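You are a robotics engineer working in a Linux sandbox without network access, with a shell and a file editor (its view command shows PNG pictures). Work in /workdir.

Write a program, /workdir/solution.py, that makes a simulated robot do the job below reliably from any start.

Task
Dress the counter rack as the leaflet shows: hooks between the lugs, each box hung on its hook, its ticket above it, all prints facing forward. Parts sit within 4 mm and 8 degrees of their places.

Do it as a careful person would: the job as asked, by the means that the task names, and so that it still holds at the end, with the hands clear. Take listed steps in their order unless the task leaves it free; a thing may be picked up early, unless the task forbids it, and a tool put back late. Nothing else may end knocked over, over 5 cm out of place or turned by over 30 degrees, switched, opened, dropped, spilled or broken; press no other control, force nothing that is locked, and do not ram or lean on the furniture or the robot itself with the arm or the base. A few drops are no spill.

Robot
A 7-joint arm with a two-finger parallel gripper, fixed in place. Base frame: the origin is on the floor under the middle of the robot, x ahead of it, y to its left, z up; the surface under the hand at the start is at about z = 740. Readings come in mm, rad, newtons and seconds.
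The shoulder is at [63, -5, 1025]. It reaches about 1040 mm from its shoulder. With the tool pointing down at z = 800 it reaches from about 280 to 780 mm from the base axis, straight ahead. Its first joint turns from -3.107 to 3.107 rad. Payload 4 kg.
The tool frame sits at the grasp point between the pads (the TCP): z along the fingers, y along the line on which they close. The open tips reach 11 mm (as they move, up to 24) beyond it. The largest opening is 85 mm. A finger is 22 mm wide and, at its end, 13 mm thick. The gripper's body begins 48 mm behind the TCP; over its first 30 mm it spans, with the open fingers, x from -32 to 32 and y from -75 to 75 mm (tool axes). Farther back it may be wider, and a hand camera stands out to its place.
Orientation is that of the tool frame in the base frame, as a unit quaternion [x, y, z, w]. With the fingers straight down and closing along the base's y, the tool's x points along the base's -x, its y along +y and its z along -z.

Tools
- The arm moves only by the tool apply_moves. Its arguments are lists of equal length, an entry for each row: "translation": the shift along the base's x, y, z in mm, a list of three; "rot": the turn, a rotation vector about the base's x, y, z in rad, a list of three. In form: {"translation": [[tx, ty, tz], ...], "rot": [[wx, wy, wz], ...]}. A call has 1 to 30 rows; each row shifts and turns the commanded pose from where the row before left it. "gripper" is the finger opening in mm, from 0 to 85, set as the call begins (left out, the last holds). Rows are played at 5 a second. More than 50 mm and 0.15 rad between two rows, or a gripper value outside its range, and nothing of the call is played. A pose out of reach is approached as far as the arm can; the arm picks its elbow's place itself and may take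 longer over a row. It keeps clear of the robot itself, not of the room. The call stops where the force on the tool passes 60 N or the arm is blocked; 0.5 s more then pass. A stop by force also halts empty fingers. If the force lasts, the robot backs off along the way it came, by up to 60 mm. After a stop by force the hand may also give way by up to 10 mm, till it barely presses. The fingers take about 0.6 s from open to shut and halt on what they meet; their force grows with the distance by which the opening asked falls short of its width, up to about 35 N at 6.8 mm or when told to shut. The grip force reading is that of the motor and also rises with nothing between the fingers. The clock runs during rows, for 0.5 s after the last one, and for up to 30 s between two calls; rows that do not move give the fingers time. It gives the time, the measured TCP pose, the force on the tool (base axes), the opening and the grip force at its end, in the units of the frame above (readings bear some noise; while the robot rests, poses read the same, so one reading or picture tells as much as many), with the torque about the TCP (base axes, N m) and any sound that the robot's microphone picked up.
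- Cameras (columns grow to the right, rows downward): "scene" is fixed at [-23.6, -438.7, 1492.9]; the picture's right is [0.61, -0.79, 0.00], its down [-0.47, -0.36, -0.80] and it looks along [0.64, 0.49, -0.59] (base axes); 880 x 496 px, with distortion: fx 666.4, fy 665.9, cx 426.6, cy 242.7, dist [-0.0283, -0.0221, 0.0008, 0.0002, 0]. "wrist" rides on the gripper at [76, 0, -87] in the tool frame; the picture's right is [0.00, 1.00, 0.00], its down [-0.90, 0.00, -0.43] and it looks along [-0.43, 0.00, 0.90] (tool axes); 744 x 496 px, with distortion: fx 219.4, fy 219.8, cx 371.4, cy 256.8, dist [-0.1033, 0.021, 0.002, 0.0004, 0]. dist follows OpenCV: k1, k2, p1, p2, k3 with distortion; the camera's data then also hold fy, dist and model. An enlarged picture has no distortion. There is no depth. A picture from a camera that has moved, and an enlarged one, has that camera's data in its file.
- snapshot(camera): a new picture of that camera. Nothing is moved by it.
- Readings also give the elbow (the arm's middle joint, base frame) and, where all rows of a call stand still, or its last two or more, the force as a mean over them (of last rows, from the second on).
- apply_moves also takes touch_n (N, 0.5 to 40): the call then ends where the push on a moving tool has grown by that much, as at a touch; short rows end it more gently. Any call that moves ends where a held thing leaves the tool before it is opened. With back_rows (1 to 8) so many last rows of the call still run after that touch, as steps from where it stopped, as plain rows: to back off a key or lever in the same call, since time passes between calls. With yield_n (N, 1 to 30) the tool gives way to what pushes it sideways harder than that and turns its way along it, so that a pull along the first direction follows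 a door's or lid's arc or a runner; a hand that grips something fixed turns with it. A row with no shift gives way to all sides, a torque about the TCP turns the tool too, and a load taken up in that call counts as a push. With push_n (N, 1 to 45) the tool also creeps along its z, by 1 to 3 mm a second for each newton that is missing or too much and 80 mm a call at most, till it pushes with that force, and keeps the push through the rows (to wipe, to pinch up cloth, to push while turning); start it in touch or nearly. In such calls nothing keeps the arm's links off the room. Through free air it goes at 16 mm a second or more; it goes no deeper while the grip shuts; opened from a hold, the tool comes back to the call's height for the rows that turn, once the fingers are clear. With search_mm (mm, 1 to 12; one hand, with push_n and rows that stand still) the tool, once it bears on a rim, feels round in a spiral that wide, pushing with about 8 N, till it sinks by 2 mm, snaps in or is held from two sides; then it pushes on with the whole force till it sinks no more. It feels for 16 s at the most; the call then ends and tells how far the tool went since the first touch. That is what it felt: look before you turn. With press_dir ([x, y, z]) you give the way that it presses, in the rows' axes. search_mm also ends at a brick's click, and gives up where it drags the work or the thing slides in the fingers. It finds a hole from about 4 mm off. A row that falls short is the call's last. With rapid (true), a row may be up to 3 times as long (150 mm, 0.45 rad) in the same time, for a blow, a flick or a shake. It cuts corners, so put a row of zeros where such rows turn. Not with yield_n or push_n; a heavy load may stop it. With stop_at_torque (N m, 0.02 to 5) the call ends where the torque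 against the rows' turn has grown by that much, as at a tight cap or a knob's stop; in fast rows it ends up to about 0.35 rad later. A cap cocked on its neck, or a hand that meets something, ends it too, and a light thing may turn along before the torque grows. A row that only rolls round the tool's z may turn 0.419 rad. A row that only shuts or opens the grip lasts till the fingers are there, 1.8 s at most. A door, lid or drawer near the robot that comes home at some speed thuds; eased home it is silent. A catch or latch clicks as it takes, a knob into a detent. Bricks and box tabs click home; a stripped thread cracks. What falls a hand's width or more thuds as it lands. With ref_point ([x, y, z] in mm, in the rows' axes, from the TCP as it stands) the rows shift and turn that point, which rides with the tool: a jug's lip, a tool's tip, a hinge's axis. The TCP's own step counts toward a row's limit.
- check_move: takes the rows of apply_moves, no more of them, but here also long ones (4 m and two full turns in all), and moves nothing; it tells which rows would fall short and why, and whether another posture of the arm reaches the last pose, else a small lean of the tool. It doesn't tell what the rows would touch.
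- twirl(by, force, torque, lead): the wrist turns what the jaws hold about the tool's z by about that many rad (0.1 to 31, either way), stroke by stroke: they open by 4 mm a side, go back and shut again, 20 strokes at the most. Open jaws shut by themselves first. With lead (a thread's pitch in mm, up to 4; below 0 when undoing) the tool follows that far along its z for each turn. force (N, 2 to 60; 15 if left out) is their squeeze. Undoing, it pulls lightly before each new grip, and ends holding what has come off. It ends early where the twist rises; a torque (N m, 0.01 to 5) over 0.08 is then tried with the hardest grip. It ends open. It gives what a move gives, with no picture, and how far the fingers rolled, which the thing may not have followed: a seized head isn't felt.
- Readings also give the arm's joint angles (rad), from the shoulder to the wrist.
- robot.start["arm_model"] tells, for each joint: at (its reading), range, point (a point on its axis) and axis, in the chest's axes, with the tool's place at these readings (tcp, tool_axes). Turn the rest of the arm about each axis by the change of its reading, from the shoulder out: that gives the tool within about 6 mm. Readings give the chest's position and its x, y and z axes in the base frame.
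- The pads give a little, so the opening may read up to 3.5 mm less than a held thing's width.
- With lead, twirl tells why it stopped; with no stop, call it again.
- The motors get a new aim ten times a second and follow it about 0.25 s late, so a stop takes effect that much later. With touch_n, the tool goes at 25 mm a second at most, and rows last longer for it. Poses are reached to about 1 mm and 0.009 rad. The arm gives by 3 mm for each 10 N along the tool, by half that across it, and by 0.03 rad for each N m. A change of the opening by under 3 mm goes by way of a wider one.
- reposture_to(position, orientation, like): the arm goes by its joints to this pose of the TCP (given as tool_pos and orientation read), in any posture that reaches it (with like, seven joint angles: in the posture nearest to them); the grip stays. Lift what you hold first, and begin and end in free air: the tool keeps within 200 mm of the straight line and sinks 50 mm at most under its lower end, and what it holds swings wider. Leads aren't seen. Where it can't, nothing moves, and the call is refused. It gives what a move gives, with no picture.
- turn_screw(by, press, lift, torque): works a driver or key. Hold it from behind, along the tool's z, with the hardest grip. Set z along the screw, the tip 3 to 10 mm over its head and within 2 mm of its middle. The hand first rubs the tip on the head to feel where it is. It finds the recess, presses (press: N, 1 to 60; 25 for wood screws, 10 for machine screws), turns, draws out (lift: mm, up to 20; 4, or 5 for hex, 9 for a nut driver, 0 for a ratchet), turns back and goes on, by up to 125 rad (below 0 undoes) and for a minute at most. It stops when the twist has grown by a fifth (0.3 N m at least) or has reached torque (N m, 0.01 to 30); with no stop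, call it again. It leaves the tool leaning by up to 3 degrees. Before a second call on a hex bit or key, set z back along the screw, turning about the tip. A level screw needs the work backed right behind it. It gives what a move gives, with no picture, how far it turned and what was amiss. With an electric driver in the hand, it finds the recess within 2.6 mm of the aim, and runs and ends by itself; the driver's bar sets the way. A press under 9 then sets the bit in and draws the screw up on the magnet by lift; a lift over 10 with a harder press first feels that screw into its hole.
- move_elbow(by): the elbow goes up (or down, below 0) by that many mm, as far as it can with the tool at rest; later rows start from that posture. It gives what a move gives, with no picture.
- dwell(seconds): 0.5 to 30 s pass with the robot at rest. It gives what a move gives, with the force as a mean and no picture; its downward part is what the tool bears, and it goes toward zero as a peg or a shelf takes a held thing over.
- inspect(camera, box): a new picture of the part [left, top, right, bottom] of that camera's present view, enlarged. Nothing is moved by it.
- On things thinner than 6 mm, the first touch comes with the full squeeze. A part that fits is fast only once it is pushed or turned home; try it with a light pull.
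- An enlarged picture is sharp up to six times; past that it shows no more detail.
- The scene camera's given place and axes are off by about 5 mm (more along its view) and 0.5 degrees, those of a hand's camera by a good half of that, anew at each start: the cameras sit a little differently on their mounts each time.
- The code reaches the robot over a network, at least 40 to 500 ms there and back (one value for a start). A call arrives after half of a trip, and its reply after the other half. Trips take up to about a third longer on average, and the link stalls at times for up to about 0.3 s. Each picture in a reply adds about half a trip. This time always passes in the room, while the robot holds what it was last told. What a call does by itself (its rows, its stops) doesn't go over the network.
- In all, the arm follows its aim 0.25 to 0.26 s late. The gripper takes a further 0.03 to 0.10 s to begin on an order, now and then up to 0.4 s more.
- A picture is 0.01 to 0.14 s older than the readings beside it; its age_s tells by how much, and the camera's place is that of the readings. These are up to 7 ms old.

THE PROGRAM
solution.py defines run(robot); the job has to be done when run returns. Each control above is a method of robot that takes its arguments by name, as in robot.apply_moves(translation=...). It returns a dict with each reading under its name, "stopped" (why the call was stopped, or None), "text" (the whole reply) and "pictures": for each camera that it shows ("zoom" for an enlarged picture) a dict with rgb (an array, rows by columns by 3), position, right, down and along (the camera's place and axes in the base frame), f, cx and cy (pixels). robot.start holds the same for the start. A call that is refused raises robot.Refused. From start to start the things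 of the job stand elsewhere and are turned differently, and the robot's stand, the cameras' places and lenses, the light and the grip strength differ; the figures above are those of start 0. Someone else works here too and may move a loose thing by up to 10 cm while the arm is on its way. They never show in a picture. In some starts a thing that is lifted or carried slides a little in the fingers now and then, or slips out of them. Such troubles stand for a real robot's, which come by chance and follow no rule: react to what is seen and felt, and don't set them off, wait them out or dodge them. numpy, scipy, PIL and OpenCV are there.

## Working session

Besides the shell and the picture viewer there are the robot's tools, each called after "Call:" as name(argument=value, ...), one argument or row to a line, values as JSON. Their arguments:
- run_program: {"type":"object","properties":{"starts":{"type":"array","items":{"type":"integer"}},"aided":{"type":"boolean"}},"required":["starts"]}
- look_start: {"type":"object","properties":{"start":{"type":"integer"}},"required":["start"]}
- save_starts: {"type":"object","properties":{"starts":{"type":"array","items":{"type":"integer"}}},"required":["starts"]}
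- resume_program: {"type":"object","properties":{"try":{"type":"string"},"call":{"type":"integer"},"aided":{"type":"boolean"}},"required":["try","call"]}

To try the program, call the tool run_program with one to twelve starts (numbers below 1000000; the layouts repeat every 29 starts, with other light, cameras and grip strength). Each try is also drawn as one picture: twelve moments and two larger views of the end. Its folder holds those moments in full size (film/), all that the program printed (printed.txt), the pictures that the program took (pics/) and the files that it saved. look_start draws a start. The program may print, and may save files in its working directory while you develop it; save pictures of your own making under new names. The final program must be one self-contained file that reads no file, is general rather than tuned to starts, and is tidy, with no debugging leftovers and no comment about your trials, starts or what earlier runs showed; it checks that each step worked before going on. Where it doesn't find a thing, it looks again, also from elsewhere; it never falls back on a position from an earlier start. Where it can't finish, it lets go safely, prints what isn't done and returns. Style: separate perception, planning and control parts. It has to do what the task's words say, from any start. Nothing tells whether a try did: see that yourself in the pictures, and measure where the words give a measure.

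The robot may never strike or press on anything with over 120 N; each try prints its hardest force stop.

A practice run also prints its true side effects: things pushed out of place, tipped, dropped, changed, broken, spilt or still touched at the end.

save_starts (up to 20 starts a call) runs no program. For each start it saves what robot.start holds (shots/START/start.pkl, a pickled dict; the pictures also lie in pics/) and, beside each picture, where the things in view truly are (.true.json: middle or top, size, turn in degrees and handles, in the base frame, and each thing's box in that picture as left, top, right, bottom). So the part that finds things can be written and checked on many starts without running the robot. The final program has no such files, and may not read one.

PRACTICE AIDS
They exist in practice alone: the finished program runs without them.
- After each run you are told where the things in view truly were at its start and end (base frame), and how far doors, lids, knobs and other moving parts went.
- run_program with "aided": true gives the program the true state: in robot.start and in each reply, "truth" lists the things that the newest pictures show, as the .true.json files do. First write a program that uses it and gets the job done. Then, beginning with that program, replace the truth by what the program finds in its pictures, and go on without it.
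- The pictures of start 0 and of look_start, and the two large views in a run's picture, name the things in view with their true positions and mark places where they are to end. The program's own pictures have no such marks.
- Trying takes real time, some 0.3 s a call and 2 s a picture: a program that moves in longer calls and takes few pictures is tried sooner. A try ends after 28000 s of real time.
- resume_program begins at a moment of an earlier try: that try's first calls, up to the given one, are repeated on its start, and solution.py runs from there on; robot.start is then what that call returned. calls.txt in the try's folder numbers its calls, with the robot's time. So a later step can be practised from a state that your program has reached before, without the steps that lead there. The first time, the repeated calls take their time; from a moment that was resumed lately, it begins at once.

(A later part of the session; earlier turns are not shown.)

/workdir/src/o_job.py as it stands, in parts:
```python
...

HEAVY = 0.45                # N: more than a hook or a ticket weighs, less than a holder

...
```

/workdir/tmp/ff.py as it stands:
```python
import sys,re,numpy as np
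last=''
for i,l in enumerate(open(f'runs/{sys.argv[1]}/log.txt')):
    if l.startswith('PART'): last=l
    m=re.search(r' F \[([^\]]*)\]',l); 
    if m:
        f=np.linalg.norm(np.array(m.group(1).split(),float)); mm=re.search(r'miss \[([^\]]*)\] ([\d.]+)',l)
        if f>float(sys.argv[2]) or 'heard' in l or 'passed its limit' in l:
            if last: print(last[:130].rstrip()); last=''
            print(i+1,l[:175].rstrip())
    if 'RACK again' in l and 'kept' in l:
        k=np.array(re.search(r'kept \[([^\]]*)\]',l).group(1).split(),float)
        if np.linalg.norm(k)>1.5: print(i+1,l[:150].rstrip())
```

```bash
cd /workdir; rm -rf src_034; cp -r src src_034; for s in 95 50 53 57; do echo == $s; grep "^PART\|^TROUBLE\|^NO GRIP\|^END\|LOST\|REFUSED" runs/034_start$s/log.txt | cut -c1-150; python3 tmp/ff.py 034_start$s 7 | cut -c1-170 | head; done; grep -h WEIGHS runs/034*/log.txt | awk '{printf "%s ", $4}'
```

```text
== 95
PART right hook [-270. -112.   56.] yaw 24 down [-0.   -0.01 -1.  ] y+11+ tip [  2.7   0.  -13.7] 
PART left hook [-319. -134.   56.] yaw 24 down [ 0.   -0.01 -1.  ] y+0+ tip [  0.   0. -14.] 
PART middle hook [-221.  -90.   56.] yaw 24 down [-0.   -0.01 -1.  ] y+0+ tip [  0.   0. -14.] 
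PART green box [ -47. -179.   80.] yaw -50 down [ 0. -0. -1.] x+23+ tip [  0.    3.8 -31.2] 
PART red box [ 169. -202.   88.] yaw 54 down [-0.  0. -1.] x+23+ tip [  0.    3.8 -31.2] 
PART blue box [  58. -170.   62.] yaw -12 down [-0.  0. -1.] x+11+ tip [  0.    2.  -31.8] 
PART blue ticket [214.   2.  19.] yaw -18 down [ 0.   -0.05 -1.  ] y+0+ tip [ 8.  -0.2 12. ] 
PART red ticket [225.  37.  19.] yaw -18 down [ 0.    0.04 -1.  ] y+0+ tip [ 0.  -0.5 12. ] 
PART green ticket [236.  70.  18.] yaw -18 down [ 0.   -0.05 -1.  ] x+11+ tip [0.  2.1 9.2] 
END 826.8 real 986 []
== 50
PART middle hook [-132. -205.   56.] yaw -27 down [-0.01 -0.02 -1.  ] x+23+ tip [0.  5.9 9.9] 
PART left hook [-180. -180.   56.] yaw -26 down [ 0.   -0.02 -1.  ] x+34+ tip [ 0.   7.5 13.5] 
PART right hook [-228. -156.   56.] yaw -27 down [ 0.   -0.01 -1.  ] x+23+ tip [0.  5.9 9.9] 
      LOST t=274.6 at [ 90.8  -2.  263.9] miss [0. 0. 0.] 0.000 F [-0.5  0.1  0.6] gap 0.0   heard: thud
TROUBLE a part slipped from the fingers
PART right hook [  32. -165.    7.] yaw -10 down [ 0.  1. -0.] z [ 0.  1. -0.] tip [  0. -40. -27.] REST [ 308. -200.    7.] yaw 90 down [-0.  1. -0.]
PART right hook [ 301. -200.   11.] yaw 91 down [ 0.  1. -0.] x+79+ tip [ 0.   2.7 17.1] 
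PART red box [ 100. -200.   88.] yaw 18 down [ 0. -0. -1.] x+23+ tip [  0.    3.8 -31.2] 
PART green box [ -17. -201.   80.] yaw -91 down [ 0. -0. -1.] x+23+ tip [  0.    3.8 -31.2] 
      LOST t=716.5 at [ -0.3 -88.4 137.5] miss [0. 0. 0.] 0.000 F [1.2 0.4 1.6] gap 0.0  
TROUBLE a part slipped from the fingers
PART green box [ -2. -83.  88.] yaw -2 down [-0.  0. -1.] x+23+ tip [  0.    3.8 -31.2] 
PART blue box [  93. -139.   62.] yaw 30 down [-0. -0. -1.] x+23+ tip [  0.    3.8 -31.2] 
PART blue ticket [ 210. -129.   19.] yaw -22 down [-0.   -0.06 -1.  ] x+23+ tip [0.  4.2 9.8] 
PART red ticket [224. -95.  18.] yaw -22 down [-0.    0.05 -1.  ] x+34+ tip [ 0.   6.1 10.9] 
PART green ticket [237. -62.  18.] yaw -22 down [-0.   -0.07 -1.  ] x+23+ tip [0.  4.2 9.8] 
END 1252.7 real 1503 [('right hook', 3), ('green box', 2)]
PART right hook [-228. -156.   56.] yaw -27 down [ 0.   -0.01 -1.  ] x+23+ tip [0.  5.9 9.9]
156       LOST t=274.6 at [ 90.8  -2.  263.9] miss [0. 0. 0.] 0.000 F [-0.5  0.1  0.6] gap 0.0   heard: thud
== 53
PART left hook [-178. -168.   57.] yaw 7 down [-0.   -0.01 -1.  ] y-11- tip [ -2.7   0.  -13.7] 
PART middle hook [-232. -174.   57.] yaw 7 down [ 0.   -0.01 -1.  ] y-11- tip [ -2.7   0.  -13.7] 
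PART right hook [-285. -181.   56.] yaw 7 down [ 0.02 -0.01 -1.  ] y+0+ tip [  0.   0. -14.] 
PART red box [ 196. -228.   88.] yaw -7 down [ 0.  0. -1.] x+11+ tip [  0.    2.  -31.8] 
PART blue box [  88. -216.   62.] yaw 8 down [ 0.  0. -1.] x+11+ tip [  0.    2.  -31.8] 
PART green box [  33. -154.   80.] yaw -154 down [-0.  0. -1.] x+11+ tip [  0.    2.  -31.8] 
PART blue ticket [ 232. -139.   19.] yaw 14 down [ 0.01 -0.04 -1.  ] x+23+ tip [0.  4.2 9.8] 
PART red ticket [ 224. -103.   19.] yaw 13 down [-0.    0.05 -1.  ] x+23+ tip [0.  4.2 9.8] 
PART green ticket [216. -69.  19.] yaw 13 down [-0.   -0.04 -1.  ] x+23+ tip [0.  4.2 9.8] 
END 1044.4 real 1124 []
== 57
PART left hook [ -70. -181.   56.] yaw -16 down [ 0.  0. -1.] y+0+ tip [  0.   0. -14.] 
PART right hook [-122. -166.   56.] yaw -16 down [ 0.01 -0.   -1.  ] y+11+ tip [  2.7   0.  -13.7] 
PART middle hook [-174. -151.   56.] yaw -16 down [ 0. -0. -1.] y+0+ tip [  0.   0. -14.] 
PART green box [  11. -240.   80.] yaw -78 down [-0.  0. -1.] x+23+ tip [  0.    3.8 -31.2] 
PART blue box [  12. -174.   62.] yaw 6 down [ 0.  0. -1.] x+11+ tip [  0.    2.  -31.8] 
PART red box [ 113. -194.   88.] yaw 5 down [ 0.  0. -1.] x+23+ tip [  0.    3.8 -31.2] 
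PART blue ticket [ 248. -106.   18.] yaw -15 down [ 0.   -0.04 -1.  ] x+23+ tip [0.  4.2 9.8] 
PART red ticket [258. -70.  19.] yaw -15 down [ 0.    0.04 -1.  ] x+23+ tip [0.  4.2 9.8] 
PART green ticket [267. -37.  19.] yaw -15 down [-0.   -0.05 -1.  ] x+23+ tip [0.  4.2 9.8] 
END 902.2 real 1036 []
-0.29] -0.19] -0.13] -0.16] -0.17] -0.07] -0.31] -0.02] -0.25] -0.12] -0.21] -0.25] -0.27] -0.18] -0.22] -0.25] -0.33] -0.13] -0.28] -0.07] -0.33] -0.2] 0.07] -0.18] 
```

View /workdir/runs/034_start95/film.png

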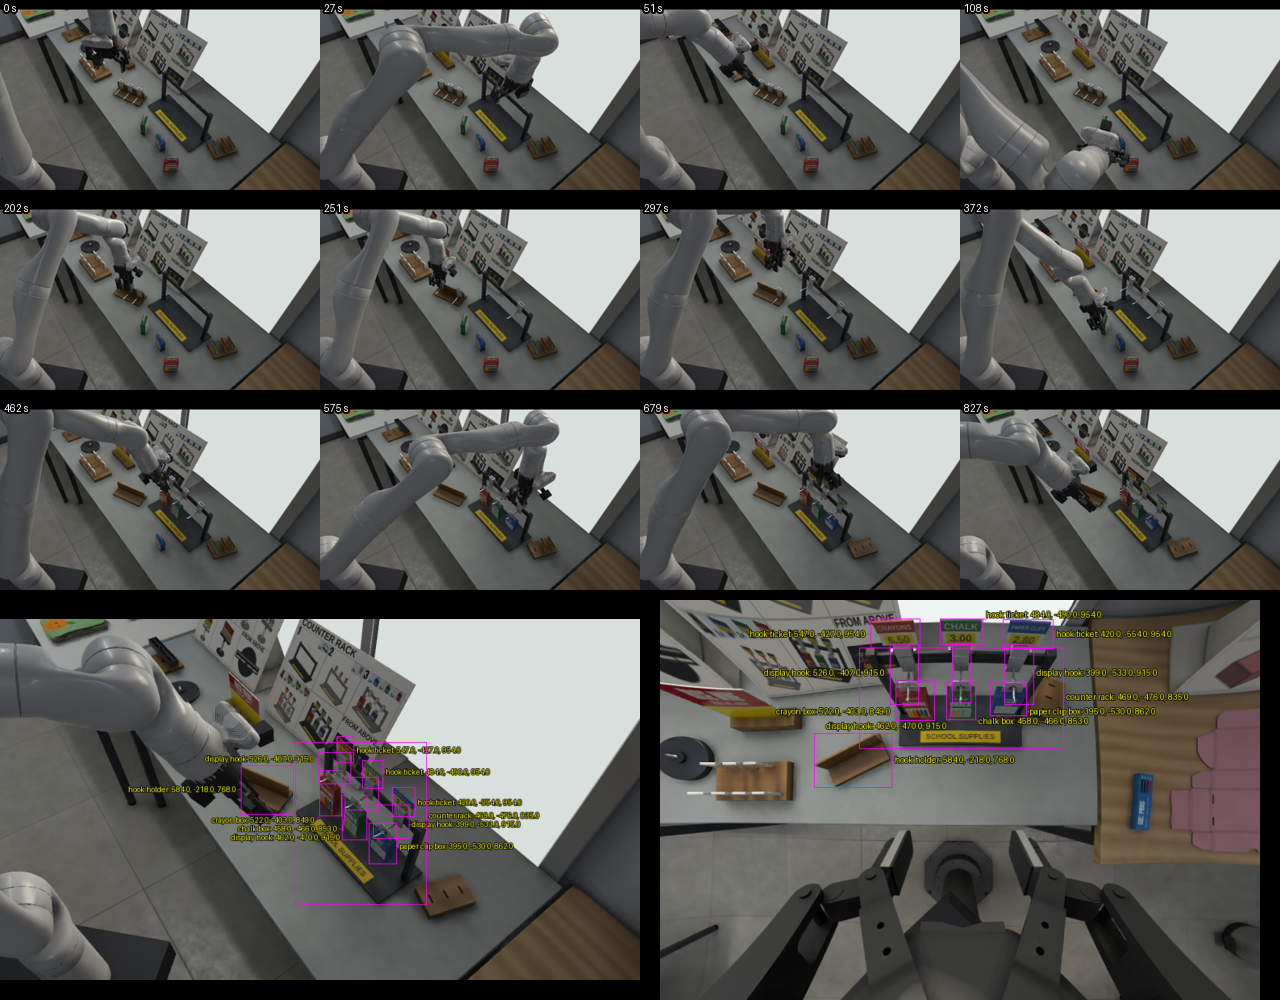

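```bash
cd /workdir; sed -i 's/^HEAVY = 0.45 /HEAVY = 0.6  /' src/o_job.py; cat src/a_geom.py src/c_fit.py
```

```text
"""Dress a counter rack: hooks between the lugs, a box on each hook and its ticket above it."""

import contextlib
import copy
import functools
import itertools
from collections import namedtuple

import cv2
import numpy as np
from scipy.optimize import least_squares
from scipy.spatial.transform import Rotation

# ======================================================================================
# Geometry.  A pose is a 4 x 4 matrix; lengths are in mm, angles in rad.
# ======================================================================================

RIGHT, BACK, UP = np.eye(3)
LEFT, FRONT, DOWN = -np.eye(3)


def pose(position=(0, 0, 0), turn=(0, 0, 0)):
    """The pose with this position and this rotation (a matrix or a rotation vector)."""
    turn = np.asarray(turn, float)
    out = np.eye(4)
    out[:3, :3] = turn if turn.ndim == 2 else cv2.Rodrigues(turn)[0]
    out[:3, 3] = position
    return out


def nudge(six):
    """The pose, or the stack of poses, for rows of a shift and a rotation vector."""
    six = np.array(six, float)
    out = np.tile(np.eye(4), six.shape[:-1] + (1, 1))
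    out[..., :3, :3], out[..., :3, 3] = Rotation.from_rotvec(six[..., 3:6]).as_matrix(), six[..., :3]
    return out


def inverse(p):
    return np.linalg.inv(p)


def apply(p, points):
    """Points moved by a pose, or by each of a stack of poses."""
    points = np.asarray(points, float)
    if p.ndim == 2:
        return points @ p[:3, :3].T + p[:3, 3]
    return points @ np.swapaxes(p[..., :3, :3], -1, -2) + p[..., None, :3, 3]


def shifted(p, by):
    return pose(by) @ p


def turn_between(a, b):
    """The rotation vector, in base axes, that turns pose a into pose b."""
    return Rotation.from_matrix(b[:3, :3] @ a[:3, :3].T).as_rotvec()


def apart(a, b):
    """Distance and angle between two poses."""
    return np.linalg.norm(a[:3, 3] - b[:3, 3]), np.linalg.norm(turn_between(a, b))


def between(poses, step=15.0):
    """Poses along the straight lines through these poses, about one step apart."""
    out = [poses[0]]
    for a, b in zip(poses, poses[1:]):
        shift, turn = b[:3, 3] - a[:3, 3], turn_between(a, b)
        count = 1 + int(max(np.linalg.norm(shift), 200 * np.linalg.norm(turn)) / step)
        out += [pose(a[:3, 3] + s * shift, pose(turn=s * turn)[:3, :3] @ a[:3, :3])
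                for s in np.arange(1, count + 1) / count]
    return np.array(out)


def bearing(vector):
    return np.arctan2(vector[1], vector[0])


def wrap(angle):
    return (angle + np.pi) % (2 * np.pi) - np.pi


def unit(v):
    return v / (np.linalg.norm(v, axis=-1, keepdims=True) + 1e-12)


def ramp(x, zero, one):
    return np.clip((x - zero) / (one - zero), 0, 1)


def grid(*axes):
    return np.array(list(itertools.product(*axes)), float)


class Block:
    """A cuboid, given by two corners in a frame."""

    SIGNS = grid((-1, 1), (-1, 1), (-1, 1))

    def __init__(self, low, high, frame=None):
        low, high = np.minimum(low, high), np.maximum(low, high)
        self.frame = pose((low + high) / 2) if frame is None else frame @ pose((low + high) / 2)
        self.half = (high - low) / 2

    def moved(self, by, grow=0.0):
        return Block(-self.half - grow, self.half + grow, by @ self.frame)

    def corners(self):
        return apply(self.frame, self.SIGNS * self.half)

    def entry(self, eye, ways, grow=0.0):
        """At what multiple of each way, from the eye, the block is entered; infinite where it is missed."""
        eye, ways = (eye - self.frame[:3, 3]) @ self.frame[:3, :3], ways @ self.frame[:3, :3]
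        ways = np.where(np.abs(ways) < 1e-9, 1e-9, ways)
        a, b = (-self.half - grow - eye) / ways, (self.half + grow - eye) / ways
        enter, leave = np.minimum(a, b).max(axis=-1), np.maximum(a, b).min(axis=-1)
        return np.where((enter < leave) & (enter > 0), enter, np.inf)

    def hides(self, eye, points):
        return self.entry(eye, points - eye, grow=-0.15) < 1


def placed(blocks, place, grow=0.0):
    return [block.moved(place, grow) for block in blocks]


def corners_of(blocks):
    return np.vstack([block.corners() for block in blocks])


def clearance(blocks, poses, obstacles, far=60.0):
    """For each of the poses, how far the blocks, moved by it, stay from the obstacles (at most `far`).
    The distance is the widest gap along any separating axis: never too large, below zero in overlap."""
    out = np.full(len(poses), far)
    if not obstacles:
        return out
    frames = poses[:, None] @ np.array([b.frame for b in blocks])
    halves = np.array([b.half for b in blocks])
    backs, reaches = inverse(np.array([o.frame for o in obstacles])), np.array([o.half for o in obstacles])
    centre = frames[..., :3, 3].mean(axis=0)
    spread = np.linalg.norm(frames[..., :3, 3] - centre, axis=-1).max(axis=0) + np.linalg.norm(halves, axis=1)
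    o, b = np.nonzero((np.abs(apply(backs, centre)) - reaches[:, None]).max(axis=-1) - spread < far)
    local = backs[o, :3] @ frames[:, b]
    extents = np.einsum("pnij,nj->pni", np.abs(local[..., :3]), halves[b])
    p, near = np.nonzero(np.all(np.abs(local[..., 3]) - extents < reaches[o] + far, axis=-1))
    turn, middle, o, b = local[p, near, :, :3], local[p, near, :, 3], o[near], b[near]
    own, fixed = np.swapaxes(turn, 1, 2), np.broadcast_to(np.eye(3), turn.shape)
    crossed = np.cross(own[:, :, None], fixed[:, None]).reshape(-1, 9, 3)
    axes = np.concatenate([fixed, own, unit(crossed)], axis=1)
    gaps = (np.abs(axes @ middle[..., None]) - np.abs(axes) @ reaches[o, :, None]
            - np.abs(axes @ turn) @ halves[b, :, None])[..., 0]
    np.minimum.at(out, p, np.where(np.abs(axes).sum(axis=2) > 0.5, gaps, -np.inf).max(axis=1, initial=-np.inf))
    return out


# ======================================================================================
# Perception: pictures, and how well a shape at a place agrees with them
# ======================================================================================

DIRECTIONS, LEVELS = 8, 60       # the edge directions told apart, and the steps to which maps are kept
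HUES = {"red": (2, 9, 0.42), "green": (134, 30, 0.22), "blue": (220, 18, 0.36),     # hue, its leeway,
        "yellow": (50, 9, 0.5), "wood": (27, 9, 0.26)}                              # least saturation


def sample(image, pixels):
    """Bilinear look-up of an image at an array of pixels."""
    flat = pixels.reshape(-1, 2).astype(np.float32)
    rows = np.zeros((-(-len(flat) // 1024) * 1024, 2), np.float32)
    rows[:len(flat)] = flat
    out = cv2.remap(image, rows.reshape(-1, 1024, 2), None, cv2.INTER_LINEAR, borderMode=cv2.BORDER_REPLICATE)
    return out.reshape(len(rows), -1)[:len(flat)].reshape(pixels.shape[:-1] + image.shape[2:])


def blur(image, sigma):
    return cv2.GaussianBlur(image, (0, 0), sigma)


def plain_grey(rgb):
    """The usual colour of a picture's dull, fairly bright parts: the table's, where that fills the view."""
    pixels = rgb[::4, ::4].reshape(-1, 3).astype(float)
    top = pixels.max(axis=1)
    dull = pixels[(np.ptp(pixels, axis=1) < 0.3 * top) & (top < 215)]
    return np.median(dull[dull.sum(axis=1) >= np.percentile(dull.sum(axis=1), 35)], axis=0)


class View:
    """A picture with its camera.  `given` is the camera's reported pose and `pose` the corrected one;
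    `hand` lists the blocks of the robot's hand that stood in the view; `grey` is the table's colour."""

    def __init__(self, picture, correction=np.eye(4), grey=None):
        self.rgb = np.ascontiguousarray(picture["rgb"])
        axes = np.column_stack([picture["right"], picture["down"], picture["along"]])
        self.given = pose(picture["position"], Rotation.from_matrix(axes).as_matrix())
        self.pose = self.given @ correction
        self.focal = np.array([picture["f"], picture.get("fy", picture["f"])], float)
        self.centre = np.array([picture["cx"], picture["cy"]], float)
        self.lens = np.array(picture.get("dist", np.zeros(5)), float)
        self.size = np.array(self.rgb.shape[1::-1])
        self.grey = plain_grey(self.rgb) if grey is None else grey
        self.tool, self.hand = None, []
        self._kept = {}

    @property
    def eye(self):
        return self.pose[:3, 3]

    def _keep(self, key, make):
        if key not in self._kept:
            self._kept[key] = make()
        return self._kept[key]

    def pixels(self, local):
        """Where points, given in the camera's frame, lie in the picture."""
        x, y = (np.clip(local[..., i] / np.maximum(local[..., 2], 1e-3), -2.6, 2.6) for i in (0, 1))
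        if self.lens.any():
            k1, k2, p1, p2, k3 = self.lens
            rr = np.minimum(x * x + y * y, 6.0 if k2 > 0 else 1.5)
            gain = 1 + rr * (k1 + rr * (k2 + rr * k3))
            x, y = (x * gain + 2 * p1 * x * y + p2 * (rr + 2 * x * x),
                    y * gain + p1 * (rr + 2 * y * y) + 2 * p2 * x * y)
        return np.stack([x, y], axis=-1) * self.focal + self.centre

    def project(self, points):
        return self.pixels(apply(inverse(self.pose), points))

    def scale(self, point):
        """Pixels to the mm at this point."""
        return self.focal[0] / max((point - self.eye) @ self.pose[:3, 2], 50.0)

    def sees(self, points, blockers=(), margin=4):
        pixels = self.project(points)
        seen = np.all((pixels > margin) & (pixels < self.size - 1 - margin), axis=-1)
        seen &= (points - self.eye) @ self.pose[:3, 2] > 20
        for block in [*self.hand, *blockers]:
            seen &= ~block.hides(self.eye, points)
        return seen

    def depths(self, blockers):
        """For every fourth pixel, the depth at which the hand or one of these blocks ends the view."""
        def rays():
            pixels = 4 * grid(range(self.size[1] // 4 + 1), range(self.size[0] // 4 + 1))[:, None, ::-1] + 1.5
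            matrix = np.array([[self.focal[0], 0, self.centre[0]], [0, self.focal[1], self.centre[1]], [0, 0, 1]])
            flat = cv2.undistortPoints(np.ascontiguousarray(pixels), matrix, self.lens).reshape(-1, 2)
            return np.column_stack([flat, np.ones(len(flat))]).reshape(-1, self.size[0] // 4 + 1, 3)
        ways = self._keep("rays", rays)
        depths = np.full(ways.shape[:2], np.inf, np.float32)
        for block in placed([*self.hand, *blockers], inverse(self.pose)):
            pixels = np.clip(self.pixels(block.corners()) / 4, -9, 999)
            (x0, y0), (x1, y1) = np.maximum(pixels.min(axis=0) - 3, 0), np.maximum(pixels.max(axis=0) + 4, 0)
            part = np.s_[int(y0):int(y1), int(x0):int(x1)]
            depths[part] = np.minimum(depths[part], block.entry(np.zeros(3), ways[part]))
        return depths

    def blurred(self, sigma):
        return blur(self.rgb.astype(np.float32), max(sigma, 0.7))

    def _paints(self):
        hue, saturation, value = cv2.split(cv2.cvtColor(self.blurred(0.7) / np.float32(self.grey), cv2.COLOR_RGB2HSV))
        maps = {name: ramp(np.abs((hue - middle + 180) % 360 - 180), leeway + 6, leeway)
                * ramp(saturation, least - 0.1, least + 0.1) * ramp(value, 0.15, 0.3)
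                for name, (middle, leeway, least) in HUES.items()}
        maps["white"] = ramp(saturation, 0.3, 0.14) * ramp(value, 0.3, 0.7) * (0.6 + 0.4 * ramp(value, 1.05, 1.3))
        maps["dark"] = ramp(value, 0.8, 0.65) * ramp(saturation, 0.5, 0.3)
        return np.float16([maps[name] for name in PAINTS[:-1]])

    def _edges(self, sigma):
        image = np.log(self.blurred(sigma) + 15)
        gx, gy = (cv2.Sobel(image, -1, dx, 1 - dx) * np.float32(np.hypot(sigma, 0.8) * 0.31) for dx in (1, 0))
        xx, xy, yy = ((a * b).mean(axis=2) for a, b in ((gx, gx), (gx, gy), (gy, gy)))
        for angle in (np.arange(DIRECTIONS) * 2 * np.pi / DIRECTIONS).astype(np.float32):
            across = np.sqrt(np.maximum(2 * (np.cos(angle) * (yy - xx) - 2 * np.sin(angle) * xy) - xx - yy, 0))
            yield ramp(across, 0.02, 1.02) / (ramp(across, 0.02, 1.02) + 0.06)

    def layers(self, radius):
        """Maps that are high within about this many pixels of an edge in each direction, and of each paint."""
        step = round(np.log2(max(radius, 1.0)) * 2)
        radius = 2 ** (step / 2)
        shrink = max(1.0, radius / 2)

        def small(image):
            return cv2.resize(image, None, fx=1 / shrink, fy=1 / shrink, interpolation=cv2.INTER_AREA)

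        def make():
            disc = cv2.getStructuringElement(cv2.MORPH_ELLIPSE, (2 * int(0.6 * radius) + 1,) * 2)
            edges = np.array([blur(small(cv2.dilate(e, disc)), 0.6 * radius / shrink)
                              for e in self._edges(max(0.7, radius / 6))])
            clutter = blur(edges.mean(axis=0), 2 * radius / shrink)
            paints = [blur(small(p), 0.7 * radius / shrink) for p in np.float32(self._keep("paints", self._paints))]
            corners = np.minimum(edges, np.roll(edges, DIRECTIONS // 2, axis=0)).max(axis=0)
            paints.append(2.5 * corners * paints[PAINTS.index("white")])
            values = np.concatenate([1.6 * (edges - 0.6 * clutter), 1.5 * np.array(paints) - 0.5])
            return np.clip(np.rint(values * LEVELS), -127, 127).astype(np.int8)
        return self._keep(("layers", step), make), shrink


class Sight:
    """A view made ready for scoring things near a point, to within a leeway in mm.  Blockers hide what lies
    behind them; the parts of the picture that show `taken` blocks count for nothing else."""

    def __init__(self, view, point, leeway, blockers=(), taken=()):
        self.view, self.back, self.stride = view, inverse(view.pose), int(1 + leeway)
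        self.layers, self.shrink = view.layers(leeway * view.scale(point))
        self.depths = view.depths(blockers)
        if taken:
            self.depths[np.isfinite(view.depths(taken))] = 0

    def look_up(self, local, layers):
        """The layers' values at points in the camera's frame; which are in the picture, and which in sight."""
        pixels = self.view.pixels(local) + 0.5
        inside = np.all((pixels > 2) & (pixels < self.view.size - 2 - self.shrink), axis=-1) & (local[..., 2] > 20)
        pixels[~inside] = 0
        (x, y), (column, row) = (np.moveaxis((pixels / k).astype(int), -1, 0) for k in (self.shrink, 4))
        values = self.layers[layers, y, x] / np.float32(LEVELS)
        return values, inside, inside & (local[..., 2] < self.depths[row, column] + 4)

    def tally(self, shape, places):
        """Sums of agreement, of weight seen and of weight hidden, for places turned much like the first."""
        locally = self.back @ places
        eye = inverse(locally[0])[:3, 3]
        marks, ways = shape.edges_seen(eye, self.stride)
        dabs, paints, areas = shape.paint_seen(eye)
        along = self.view.pixels(apply(locally[0], marks + ways)) - self.view.pixels(apply(locally[0], marks))
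        directions = np.rint(bearing(along.T) / np.pi * DIRECTIONS).astype(int) % DIRECTIONS
        weights = np.r_[np.full(len(marks), 0.6 / max(len(marks), 1)), 0.4 * areas / max(areas.sum(), 1)]
        values, inside, seen = self.look_up(apply(locally, np.vstack([marks, dabs])),
                                            np.r_[directions, DIRECTIONS + paints])
        return (values * seen) @ weights, seen @ weights, (inside & ~seen) @ weights


def scores(shape, sights, places, doubt=0.0):
    """How well the shape, at each of these places, agrees with the sights: about 0.2 by chance, 1 at best.
    With doubt, that share of what is hidden counts against the place."""
    total, seen, hidden = np.sum([sight.tally(shape, places) for sight in sights], axis=0)
    return total / (seen + doubt * hidden + 0.12)


class Guess:
    """A place that is in doubt by sigma, along and about the axes of a frame."""

    def __init__(self, place, frame, sigma):
        self.place, self.frame, self.sigma = place, frame, np.array(sigma, float)
        self._in_frame = inverse(frame) @ place

    def at(self, x):
        return self.frame @ nudge(x) @ self._in_frame


def climb(shape, sights, guess, x=np.zeros(6), spread=1.0, rounds=5, count=250, doubt=0.0):
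    """Search near the guess, from its offset x on, for the offset that scores best.  Gives it and its score."""
    dice = np.random.default_rng(0)
    for shrink in spread * 0.6 ** np.arange(rounds):
        trials = x + np.vstack([np.zeros(6), dice.normal(size=(count, 6))]) * guess.sigma * shrink
        score = scores(shape, sights, guess.at(trials), doubt)
        best = np.argmax(score - 0.004 * ((trials / guess.sigma) ** 2).sum(axis=1))
        x = trials[best]
    return x, score[best]


def edge_rows(view, shape, model, x, sigma, reach, blockers):
    """For the shape's visible edge points: the contrast peaks across each (their offsets in steps and
    their worth), and the steps by which one sigma of each unknown moves the point."""
    locally = model(x, view)
    points, ways = shape.edges_seen(inverse(locally)[:3, 3])
    seen = view.sees(apply(view.pose @ locally, points), blockers)
    if not seen.any():
        return None
    points, ways = points[seen], ways[seen]
    pixels = view.pixels(apply(locally, points))
    along = unit(view.pixels(apply(locally, points + 0.5 * ways)) - pixels)
    normal = along[:, ::-1] * (1, -1)
    step = max(0.5, reach * view.focal[0] / np.median(apply(locally, points)[:, 2]) / 16)
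    slope = np.column_stack([((view.pixels(apply(model(x + probe, view), points)) - pixels) * normal).sum(axis=1)
                             for probe in np.diag(sigma * 0.01)]) * 100 / step
    line = pixels[:, None] + np.arange(-18, 19)[None, :, None] * step * normal[:, None]
    side = along[:, None] * max(1.5, step)
    colour = sample(view.blurred(0.8 * step), np.array([line - side, line, line + side])).mean(axis=0)
    contrast = (np.linalg.norm(colour[:, 2:] - colour[:, :-2], axis=2)
                / np.sqrt(colour[:, 1:-1].mean(axis=2) / 100 + 0.25) / min(1.0, step))
    middle, left, right = contrast[:, 1:-1], contrast[:, :-2], contrast[:, 2:]
    peak = (middle >= left) & (middle > right)
    offsets = np.arange(-16, 17) + peak * 0.5 * (right - left) / np.maximum(2 * middle - left - right, 1e-6)
    return offsets, peak * middle / (middle + 25), slope


def fit_edges(views, shape, model, sigma, x, reaches=(2.0, 1.2), blockers=()):
    """Refine the unknowns x, each expected within its sigma of 0, so that the shape's edges lie on those
    in the views.  model(x, view) gives the shape's pose in the camera's frame; reaches are the half widths,
    in mm, of the strips searched beside the edges.  Gives x and the share of edge points that were found."""
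    sigma, support = np.asarray(sigma, float), 0.0
    for reach in reaches:
        rows = [r for r in (edge_rows(v, shape, model, x, sigma, reach, blockers) for v in views) if r]
        if sum(len(r[0]) for r in rows) < 12:
            return x, 0.0
        offsets, worths, slope = map(np.vstack, zip(*rows))
        step, index = np.zeros(len(x)), np.arange(len(slope))
        for width in (5, 4, 3, 2.5, 2, 2, 2):
            near = worths * np.exp(-0.5 * np.minimum(((offsets - (slope @ step)[:, None]) / width) ** 2, 60))
            best = near.argmax(axis=1)
            weight = near[index, best] * min(1.0, 60 / len(slope)) / width
            step = np.linalg.solve(slope.T @ (slope * weight[:, None]) + np.eye(len(x)),
                                   slope.T @ (weight * offsets[index, best]) - x / sigma)
        x, support = x + step * sigma, np.mean(near[index, best] > 0.15)
    return x, support


class Fit(namedtuple("Fit", "place score support")):
    """A place with its score and the share of the shape's edges that were found there."""

    @property
    def worth(self):
        return self.score + self.support

    @property
    def sure(self):
        return self.worth > 1.15


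def refine(shape, views, guess, blockers=(), leeways=(2.5, 1.0)):
    """The shape's place near a guess, to a fraction of a mm.  Coarse searches, fine ones and the guess itself
    each give a start; the one whose edges then fit best is taken."""
    starts, sights, fits = [np.zeros(6)], [], []
    for stage, leeway in enumerate(leeways):
        sights = [Sight(view, guess.frame[:3, 3], leeway, blockers) for view in views]
        starts = [climb(shape, sights, guess, x, spread=0.4 ** stage, count=400)[0] for x in starts] + [np.zeros(6)]
    for x in starts:
        x, support = fit_edges(views, shape, lambda x, view: inverse(view.pose) @ guess.at(x), guess.sigma, x,
                               blockers=blockers)
        fit = Fit(guess.at(x), scores(shape, sights, guess.at(x)[None])[0], support)
        fits.append((fit.worth - 0.01 * ((x / guess.sigma) ** 2).sum(), fit))
    keep_fit(shape, views, guess, blockers, leeways)  # DEV
    return max(fits, key=lambda item: item[0])[1]
```

```bash
cd /workdir; cat src/d_find.py src/k_arm.py; python3 build.py final; awk 'length>120{print FILENAME": "FNR": "length}' solution.py; python3 -m pyflakes solution.py 2>&1 | head -3
```

```text
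# ======================================================================================
# Perception: finding things on the table, and the hand camera's true place
# ======================================================================================

def about(place, shape, slide, sink, lean, turn):
    """A guess that may be off sideways, in height, in lean and about the vertical."""
    return Guess(place, pose(apply(place, shape.middle)), (slide, slide, sink, lean, lean, turn))


def pad_frame(tool, width):
    """The frame between the pads in which a held thing may slide: x from pad to pad, z as near upright as can be."""
    across = tool[:3, 1]
    back = unit(np.cross(UP, across))
    return pose(apply(tool, (0, 0, tip_reach(width) - 8)), np.column_stack([across, back, np.cross(across, back)]))


def between_pads(hand, grip):
    """A thing's pose in the tool frame once the pads, closing as in this grip, have squared and centred it."""
    closing = np.round(grip[:3, 1])
    axis, pivot = hand[:3, :3] @ closing, apply(hand, grip[:3, 3] * (1, 1 - abs(closing[1]), 1))
    return pose(pivot * (1, 0, 1), np.cross(axis, BACK)) @ pose(-pivot) @ hand


def showing(views, point, margin=10):
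    return [view for view in views if view.sees(np.array([point]), margin=margin)[0]]


def hinted_patches(sights, paint, points, height, step):
    """Patches of a grid of points near which, at this height above them, some sight shows the paint."""
    hinted = np.zeros(points.shape[:2], np.uint8)
    for sight in sights:
        values, _, seen = sight.look_up(apply(sight.back, points + height * UP), DIRECTIONS + PAINTS.index(paint))
        hinted |= seen & (values > 0.0)
    disc = cv2.getStructuringElement(cv2.MORPH_ELLIPSE, (3 if paint == "corner" else 11,) * 2)
    points = points[cv2.dilate(hinted, disc) > 0]
    cells = (points[:, :2] // (24 * step)) @ (1000, 1)
    return [points[cells == cell] for cell in np.unique(cells)]


def ground(frame, area, step, blocks):
    """A grid of points in an area (x from, to, y from, to) of a level frame, or on top of the low blocks there."""
    xs, ys = np.arange(area[0], area[1] + 1, step), np.arange(area[2], area[3] + 1, step)
    points = apply(frame, grid(xs, ys, [0]))
    for block in blocks:
        top = block.corners()[:, 2].max()
        if 0 < top - frame[2, 3] < 20:
            over = np.all(np.abs(apply(inverse(block.frame), points)[:, :2]) < block.half[:2], axis=1)
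            points[over, 2] = top
    return points.reshape(len(xs), len(ys), 3)


def distinct(fits, shape, count):
    """The best few of these fits, without those that are much like a better one."""
    kept, corners = [], corners_of(shape.blocks)
    for fit in sorted(fits, key=lambda fit: -fit.score):
        if all(np.abs(apply(fit.place, corners) - apply(other.place, corners)).max() > 12 for other in kept):
            kept.append(fit)
        if len(kept) == count:
            break
    return kept


def search(thing, rests, views, points, others=(), taken=(), step=5.0):
    """The likeliest places, best first, of a thing in one of these rests over a grid of points.
    `others` are the blocks of all known things, and `taken` those of the ones that bear nothing."""
    shape, loose, fits = thing.shape, rests is not thing.laid_out, []
    floor = points[..., 2].min()
    centres = [view.eye + view.pose[:3, 2] * (view.eye[2] - floor) / max(-view.pose[2, 2], 0.5) for view in views]
    sights = [Sight(view, centre, step, others, taken) for view, centre in zip(views, centres)]
    turns = np.linspace(0, 2 * np.pi, 24 if np.ptp(corners_of(shape.blocks)) < 150 else 48, endpoint=False)
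    for rest in rests:
        height = apply(rest, shape.middle)[2]
        for patch in hinted_patches(sights, thing.paint, points, height, step):
            near = [sight for sight in sights if sight.view.sees(patch[::7] + height * UP).any()]
            places = nudge(np.hstack([patch, 0 * patch]))
            for turn in turns if near else ():
                turned = places @ pose(turn=turn * UP) @ rest
                score = scores(shape, near, turned, doubt=0.3)
                fits += [Fit(turned[i], score[i], 0) for i in np.argsort(-score)[:3]]
    for count, leeway in ((40 if loose else 12, 0.6 * step), (10 if loose else 4, 0.3 * step)):
        sights, rough, fits = [Sight(v, c, leeway, others, taken) for v, c in zip(views, centres)], fits, []
        for fit in distinct(rough, shape, count):
            sink, lean = (2 * leeway, 0.06 * leeway) if loose else (0.3, 0.015)
            guess = about(fit.place, shape, leeway, sink, lean, 0.04 * leeway)
            near = [sight for sight in sights if showing([sight.view], guess.frame[:3, 3], -30)]
            if near:
                x, score = climb(shape, near, guess, count=200, doubt=0.3)
                sunk = floor - apply(guess.at(x), shape.blocks[0].corners())[:, 2].min()
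                if sunk < 5 and clearance(shape.blocks[:1], guess.at(x)[None], others)[0] > -4:
                    fits.append(Fit(guess.at(x), score, 0))
    return distinct(fits, shape, 4)


def print_ahead(box, place, views, blockers=()):
    """Above 0 if a box at this place has its print on the right side, below 0 if not, by 1 for each view that
    shows it plainly.  The printed side has the box's colour in its upper half, and the other side is white."""
    (w, d, h), votes = box.shape.blocks[0].half, []
    for view, side in itertools.product(views, (-1, 1)):
        points = apply(place, grid(np.linspace(-0.8, 0.8, 12) * w, [side * d], np.linspace(-1.0, -0.3, 10) * h))
        middle = points.mean(axis=0)
        facing = side * place[:3, 1] @ unit(view.eye - middle)
        plain = ramp(facing, 0.1, 0.22) * ramp(facing * h * view.scale(middle), 4, 10)
        points = points[view.sees(points, blockers)]
        if plain > 0 and len(points) > 50:
            colours = sample(view.blurred(0.7), view.project(points)) / view.grey
            tints = 1.5 * (colours[:, ORDER.index(box.paint)] - colours.mean(axis=1)) / (colours.max(axis=1) + 0.01)
            votes.append(-side * plain * np.clip((tints.mean() / HUES[box.paint][2] - 0.3) / 0.15, -1, 1))
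            log("   tint", box.name, view.n, side, round(facing, 2), round(plain, 2), round(tints.mean() / HUES[box.paint][2], 2))  # DEV
    return sum(votes)


def levelled(place, shape, blocks):
    """The place set flat on the table, or on the low block under it, if it is nearly so."""
    middle, axis = apply(place, shape.middle), place[:3, np.abs(place[2, :3]).argmax()]
    turn = np.cross(axis, np.sign(axis[2]) * UP)
    flat = pose(middle, turn) @ pose(-middle) @ place
    floor = ground(pose([*middle[:2], TABLE_Z]), (0, 0, 0, 0), 1.0, blocks)[0, 0, 2]
    sunk = floor - apply(flat, corners_of(shape.blocks))[:, 2].min()
    return shifted(flat, sunk * UP) if abs(sunk) < 2.0 and np.linalg.norm(turn) < 0.07 else place


def calibrate(views, rack, blockers):
    """The rack's place and the correction to the hand camera's pose that agree with views of the rack
    from several sides, and the share of the rack's edges that is then found."""
    def model(x, view):
        return inverse(view.given @ nudge(x)) @ rack @ nudge([*x[6:9], 0, 0, x[9]])

    sigma = np.array([3, 3, 3, 0.006, 0.006, 0.006, 20, 20, 0.3, 0.06])
    corners, seen = corners_of(RACK.blocks), []
    for view in views:
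        fit = refine(RACK, [view], about(rack, RACK, 12, 3, 0.006, 0.03), blockers, leeways=(10, 4, 1.5))
        seen.append(view.project(apply(fit.place, corners)))

    def misses(x):
        pixels = [view.pixels(apply(model(x, view), corners)) for view in views]
        return np.r_[0.3 * np.subtract(pixels, seen).ravel(), x / sigma]

    x = least_squares(misses, np.zeros(10), x_scale=sigma, loss="soft_l1").x
    x, support = fit_edges(views, RACK, model, sigma, x, (2.0, 1.5, 1.2), blockers)
    return rack @ nudge([*x[6:9], 0, 0, x[9]]), nudge(x), support


# ======================================================================================
# Planning: the arm's postures
# ======================================================================================

def tool_turn(heading, tilt):
    """The tool's rotation with the fingers leaning by tilt toward heading, the camera on that side."""
    c, s, ct, st = np.cos(heading), np.sin(heading), np.cos(tilt), np.sin(tilt)
    x, z = np.array([c * ct, s * ct, st]), np.array([c * st, s * st, -ct])
    return np.column_stack([x, np.cross(z, x), z])


class Kinematics:
    """The arm as a shoulder, an elbow and a wrist, with its lengths taken from the robot's own model.
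    The third joint swivels the elbow; for a given swivel the other joints follow in closed form."""

    SWIVELS = np.array([0.0, 0.35, -0.35, 0.7, -0.7, 1.1, -1.1])
    SENSES = np.array([UP, BACK, DOWN, BACK, DOWN, BACK, DOWN])
    MAST = np.array([-115.0, 162.0])        # seen from the shoulder

    def __init__(self, start):
        model = start["arm_model"]
        chest = pose(start["chest position"], np.array(start["chest axes"]).T)
        self.low, self.high = np.array(model["range"]).T
        points = apply(chest, np.vstack([model["point"], model["tcp"]]))
        self.shoulder = np.array([*points[0, :2], points[1, 2]])
        turns = self._turns(np.array(model["at"]))
        upper, fore = (points[3] - self.shoulder) @ turns[2], (points[5] - points[3]) @ turns[3]
        aside = (points[2] - self.shoulder) @ turns[1][:, 1]
        self.upper, self.fore = upper[2], fore[2]
        self.offsets = aside, (points[5] - points[2]) @ turns[3][:, 1]
        self.hand = (points[7] - points[5]) @ turns[6][:, 2]

    def _turns(self, joints):
        turns = [Rotation.from_rotvec(joints[..., i, None] * self.SENSES[i]).as_matrix() for i in range(7)]
        return list(itertools.accumulate(turns, np.matmul))

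    def _wrist(self, swivel, bend):
        """The wrist's place, seen from the shoulder with the first two joints at zero."""
        out, (a, b) = self.fore * np.sin(bend), self.offsets
        return np.stack([out * np.cos(swivel) + b * np.sin(swivel), a + b * np.cos(swivel) - out * np.sin(swivel),
                         self.upper + self.fore * np.cos(bend)], axis=-1)

    def tools(self, joints):
        """The tool's poses for rows of joint angles."""
        turns, out = self._turns(joints), np.tile(np.eye(4), (len(joints), 1, 1))
        wrist = self.shoulder + (turns[1] @ self._wrist(joints[:, 2], joints[:, 3])[..., None])[..., 0]
        out[:, :3, :3], out[:, :3, 3] = turns[6] * (-1, -1, 1), wrist + self.hand * turns[6][..., 2]
        return out

    def joints(self, tools, swivel):
        """Joint angles for these poses of the tool; the elbow is straight where one is out of reach."""
        wrist, (a, b) = tools[:, :3, 3] - self.hand * tools[:, :3, 2] - self.shoulder, self.offsets
        rest = (wrist ** 2).sum(axis=1) - self.upper ** 2 - self.fore ** 2 - a * a - b * b - 2 * a * b * np.cos(swivel)
        along, across = 2 * self.fore * self.upper, -2 * self.fore * a * np.sin(swivel)
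        bend = np.arctan2(across, along) + np.arccos(np.clip(rest / np.hypot(along, across), -1, 1))
        x, y, z = self._wrist(swivel, bend).T
        out = np.sqrt(np.maximum(wrist[:, 0] ** 2 + wrist[:, 1] ** 2 - y * y, 1.0))
        joints = np.zeros((len(tools), 7))
        joints[:, :4] = np.column_stack([bearing(wrist.T) - np.arctan2(y, out),
                                         np.arctan2(out, wrist[:, 2]) - np.arctan2(x, z), 0 * x + swivel, bend])
        m = np.swapaxes(self._turns(joints)[3], 1, 2) @ tools[:, :3, :3] * (-1, -1, 1)
        side = np.where(m[:, 0, 2] < 0, -1, 1)
        joints[:, 4] = -np.arctan2(side * m[:, 1, 2], side * m[:, 0, 2])
        joints[:, 5] = side * np.arccos(np.clip(m[:, 2, 2], -1, 1))
        joints[:, 6] = -np.arctan2(side * m[:, 2, 1], -side * m[:, 2, 0])
        return wrap(joints)

    def mast_room(self, joints):
        """How far the upper arm and the forearm stay from the robot's own camera mast, seen from above."""
        turn = self._turns(joints)[1]
        elbow = turn[:, :2] @ (0, self.offsets[0], self.upper)
        wrist = (turn @ self._wrist(joints[:, 2], joints[:, 3])[..., None])[:, :2, 0]
        points = np.concatenate([np.linspace(0 * elbow, elbow, 9), np.linspace(elbow, wrist, 9)])
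        return np.linalg.norm(points - self.MAST, axis=-1).min(axis=0)

    def strain(self, joints, slack=0.0):
        """How awkward postures are: near a joint's end or the mast, stretched, with a straight wrist
        or the elbow aside.  Infinite where they come too close, less the slack."""
        room, mast_room = np.minimum(joints - self.low, self.high - joints), self.mast_room(joints)
        strain = (0.5 * joints[:, 2] ** 2 + 8 * (np.maximum(0, 0.4 - room) ** 2).sum(axis=1)
                  + 8 * np.maximum(0, 0.35 - np.abs(joints[:, 5])) ** 2 + 3 * np.maximum(0, 0.75 - joints[:, 3]) ** 2
                  + 0.002 * np.maximum(0, 140 - mast_room) ** 2)
        to_spare = np.min([room.min(axis=1) - 0.08, joints[:, 3] - 0.3, (mast_room - 110) / 100], axis=0)
        return np.where(to_spare + slack < 0, np.inf, strain)

    def posture(self, tools, slack=0.0):
        """The strain of the easiest way to follow these poses, and its joint angles at each of them."""
        tools, count = np.array(tools), len(self.SWIVELS)
        joints = self.joints(np.tile(tools, (count, 1, 1)), np.repeat(self.SWIVELS, len(tools)))
        strain = self.strain(joints, slack).reshape(count, -1).max(axis=1)
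        joints = joints.reshape(count, -1, 7)
        strain[np.abs(np.diff(joints, axis=1)).max(axis=(1, 2), initial=0) > 1.2] = np.inf
        return strain.min(), joints[strain.argmin()]
2106 lines
solution.py: 894: 122
solution.py: 1102: 121
solution.py: 1260: 121
python3.13: No module named pyflakes
```

```bash
cd /workdir; sed -n '894p;1102p;1260p' solution.py; cat tmp/g2.py; cat tmp/p1.py | head -50
```

```text
        prong = [PRONG_TIP + 15 * FRONT, PRONG_TIP, (0, PRONG_BEND + 2, PRONG_Z), (0, -HANGS_AHEAD - slips_back, PRONG_Z)]
    return [grips._replace(tools=tip @ grips.tools, costs=grips.costs + 0.8) for grips in grips_on(part.kind, part.shape)
            for heading, tilt, roll in grid(np.arange(16) * np.pi / 8, np.arange(-3, 6) / 4, (0, -np.pi / 2, np.pi / 2)):
import sys; sys.path.insert(0,'/workdir')
from dev import *; load(globals(),'n')
from tmp.p1 import describe
log=print
CUR=[None]
def show(thing,views,fit,place,tag="fit"): print("   ",thing.name,f"{fit.score:.2f} {fit.support:.2f}",where(CUR[0],fit.place))
def where(S, place):
    p = inverse(S.rack) @ place
    return f"{p[:3,3].round(0)} yaw {np.degrees(bearing(p[:3,0])):.0f} down {-p[2,:3].round(2)}"
def state(run,n,start):
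    K=Kinematics(pickle.load(open(f'shots/{start}/start.pkl','rb')))
    V=views_of(run); d=V[n]
    S=Scene(); S.rack=S.table=d['rack']
    for t in S.things:
        t.place=d['places'][t.name]
        if t in S.parts and t.place is not None and apart(t.place,S.goal(t))[0]<25: t.done=True
    L=Lookout.__new__(Lookout); L.scene=S; CUR[0]=S
    return S,L,V,Planner(K,S)
if __name__=='__main__':
    S,L,V,P=state('023_start21',76,21); part=S.tickets[0]
    views=[mkview(V[n]) for n in range(72,78)]
    t0=time.time()
    fits=L._search(part,part.fallen,views,S.rack @ pose((0, -HANGS_AHEAD, TAB_LEVEL)), (-120, 120, -25, 25),5.0)
    print([(round(float(f.score),2),where(S,f.place)) for f in fits],time.time()-t0)
    f=L._leaning_fit(part,views+[mkview(V[n]) for n in (70,71)],fits[0].place)
    print([t for t in V[70]['truth'] if 'ticket' in t['name']], apply(f.place,(0,0,11)))
    part.place=f.place; tr=P.transfer(part); print(describe(tr.tool),apply(tr.tool,(0,0,tip_reach(54))),tr.rest and where(S,tr.rest[-1]))
    S,L,V,P=state('023_start0',129,0); part=S.tickets[0]
    for ns in ((91,92),(125,126),(129,130)):
        views=[mkview(V[n]) for n in ns]; print(ns)
        fits=L._search(part,part.fallen,views,pose([*apply(S.rack,(292,55,0))[:2],740]),(-24,24,-24,24),4.0)
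        for f in fits[:3]: L._leaning_fit(part,views,f.place); print()
# grip families and planning on true layouts
import sys; sys.path.insert(0,'/workdir')
from dev import *; load(globals(),'l')
C=pickle.load(open('tmp/calib.pkl','rb')); K=Kinematics(pickle.load(open('shots/0/start.pkl','rb')))
NAME={'red box':'crayon box','green box':'chalk box','blue box':'paper clip box'}
def truth_scene(rack,T):
    S=Scene(); S.rack=S.table=rack
    def uniq(name):
        o=[]
        for t in T:
            if t['name']==name and all(np.linalg.norm(np.subtract(t['centre'],u['centre']))>10 for u in o): o.append(t)
        return o
    for b in S.boxes:
        t=uniq(NAME[b.name]); h=BOX_SIZES[b.paint][2]
        if t: b.place=tpose(t[0],(0,0,(h+26)/2-26))
    for h,t in zip(S.hooks,uniq('display hook')): h.place=tpose(t,(0,31.8,8.5))
    for h,t in zip(S.tickets,uniq('hook ticket')): h.place=tpose(t,(0,0,-11))
    for t in uniq('hook holder'): S.holders[0].place=tpose(t,(0,12.8,-28))
    for t in uniq('ticket holder'): S.holders[1].place=tpose(t,(0,0,-9))
    return S
def describe(tool):
    if abs(tool[2,1])>.5: return 'z'+str(tool[:3,2].round(1))
    x=abs(tool[0,1])>.5; z=tool[:3,2]
    lean=np.degrees(np.arctan2(z[1] if x else z[0],-z[2])); side=np.sign((np.cross(tool[:3,0],z))[0 if x else 1])*(-1 if x else 1)
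    return f"{'xy'[1-int(x)]}{lean:+.0f}{'+' if side>0 else '-'}"
if __name__=='__main__':
  S=Scene()
  for p in (S.hooks[0],S.boxes[0],S.tickets[0]):
    t0=time.time(); F=grips_on(p.kind,p.shape); print(p.kind,len(F),sum(len(f.tools) for f in F),f'{time.time()-t0:.1f}s')
  R=pickle.load(open('tmp/racks.pkl','rb'))
  for s in eval(sys.argv[1]):
    T=sum([json.load(open(f))['things'] for f in glob.glob(f'shots/{s}/pics/*.true.json')],[])
    S=truth_scene(R[s],T); P=Planner(K,S); row=[]; t0=time.time()
    for p in S.parts:
        if p.place is not None:
            try:
                tr=P.transfer(p); row.append('NONE' if tr is None else describe(tr.tool)+('R' if tr.rest else ''))
                if len(sys.argv)>2: print(p.name,apply(tr.tool,(0,0,tip_reach(tr.width))))
            except Trouble as e: row.append('FAIL')
        else: row.append('?')
        p.place=S.goal(p); p.done=True
    print(s,*row,f'{time.time()-t0:.0f}s',flush=True)
```

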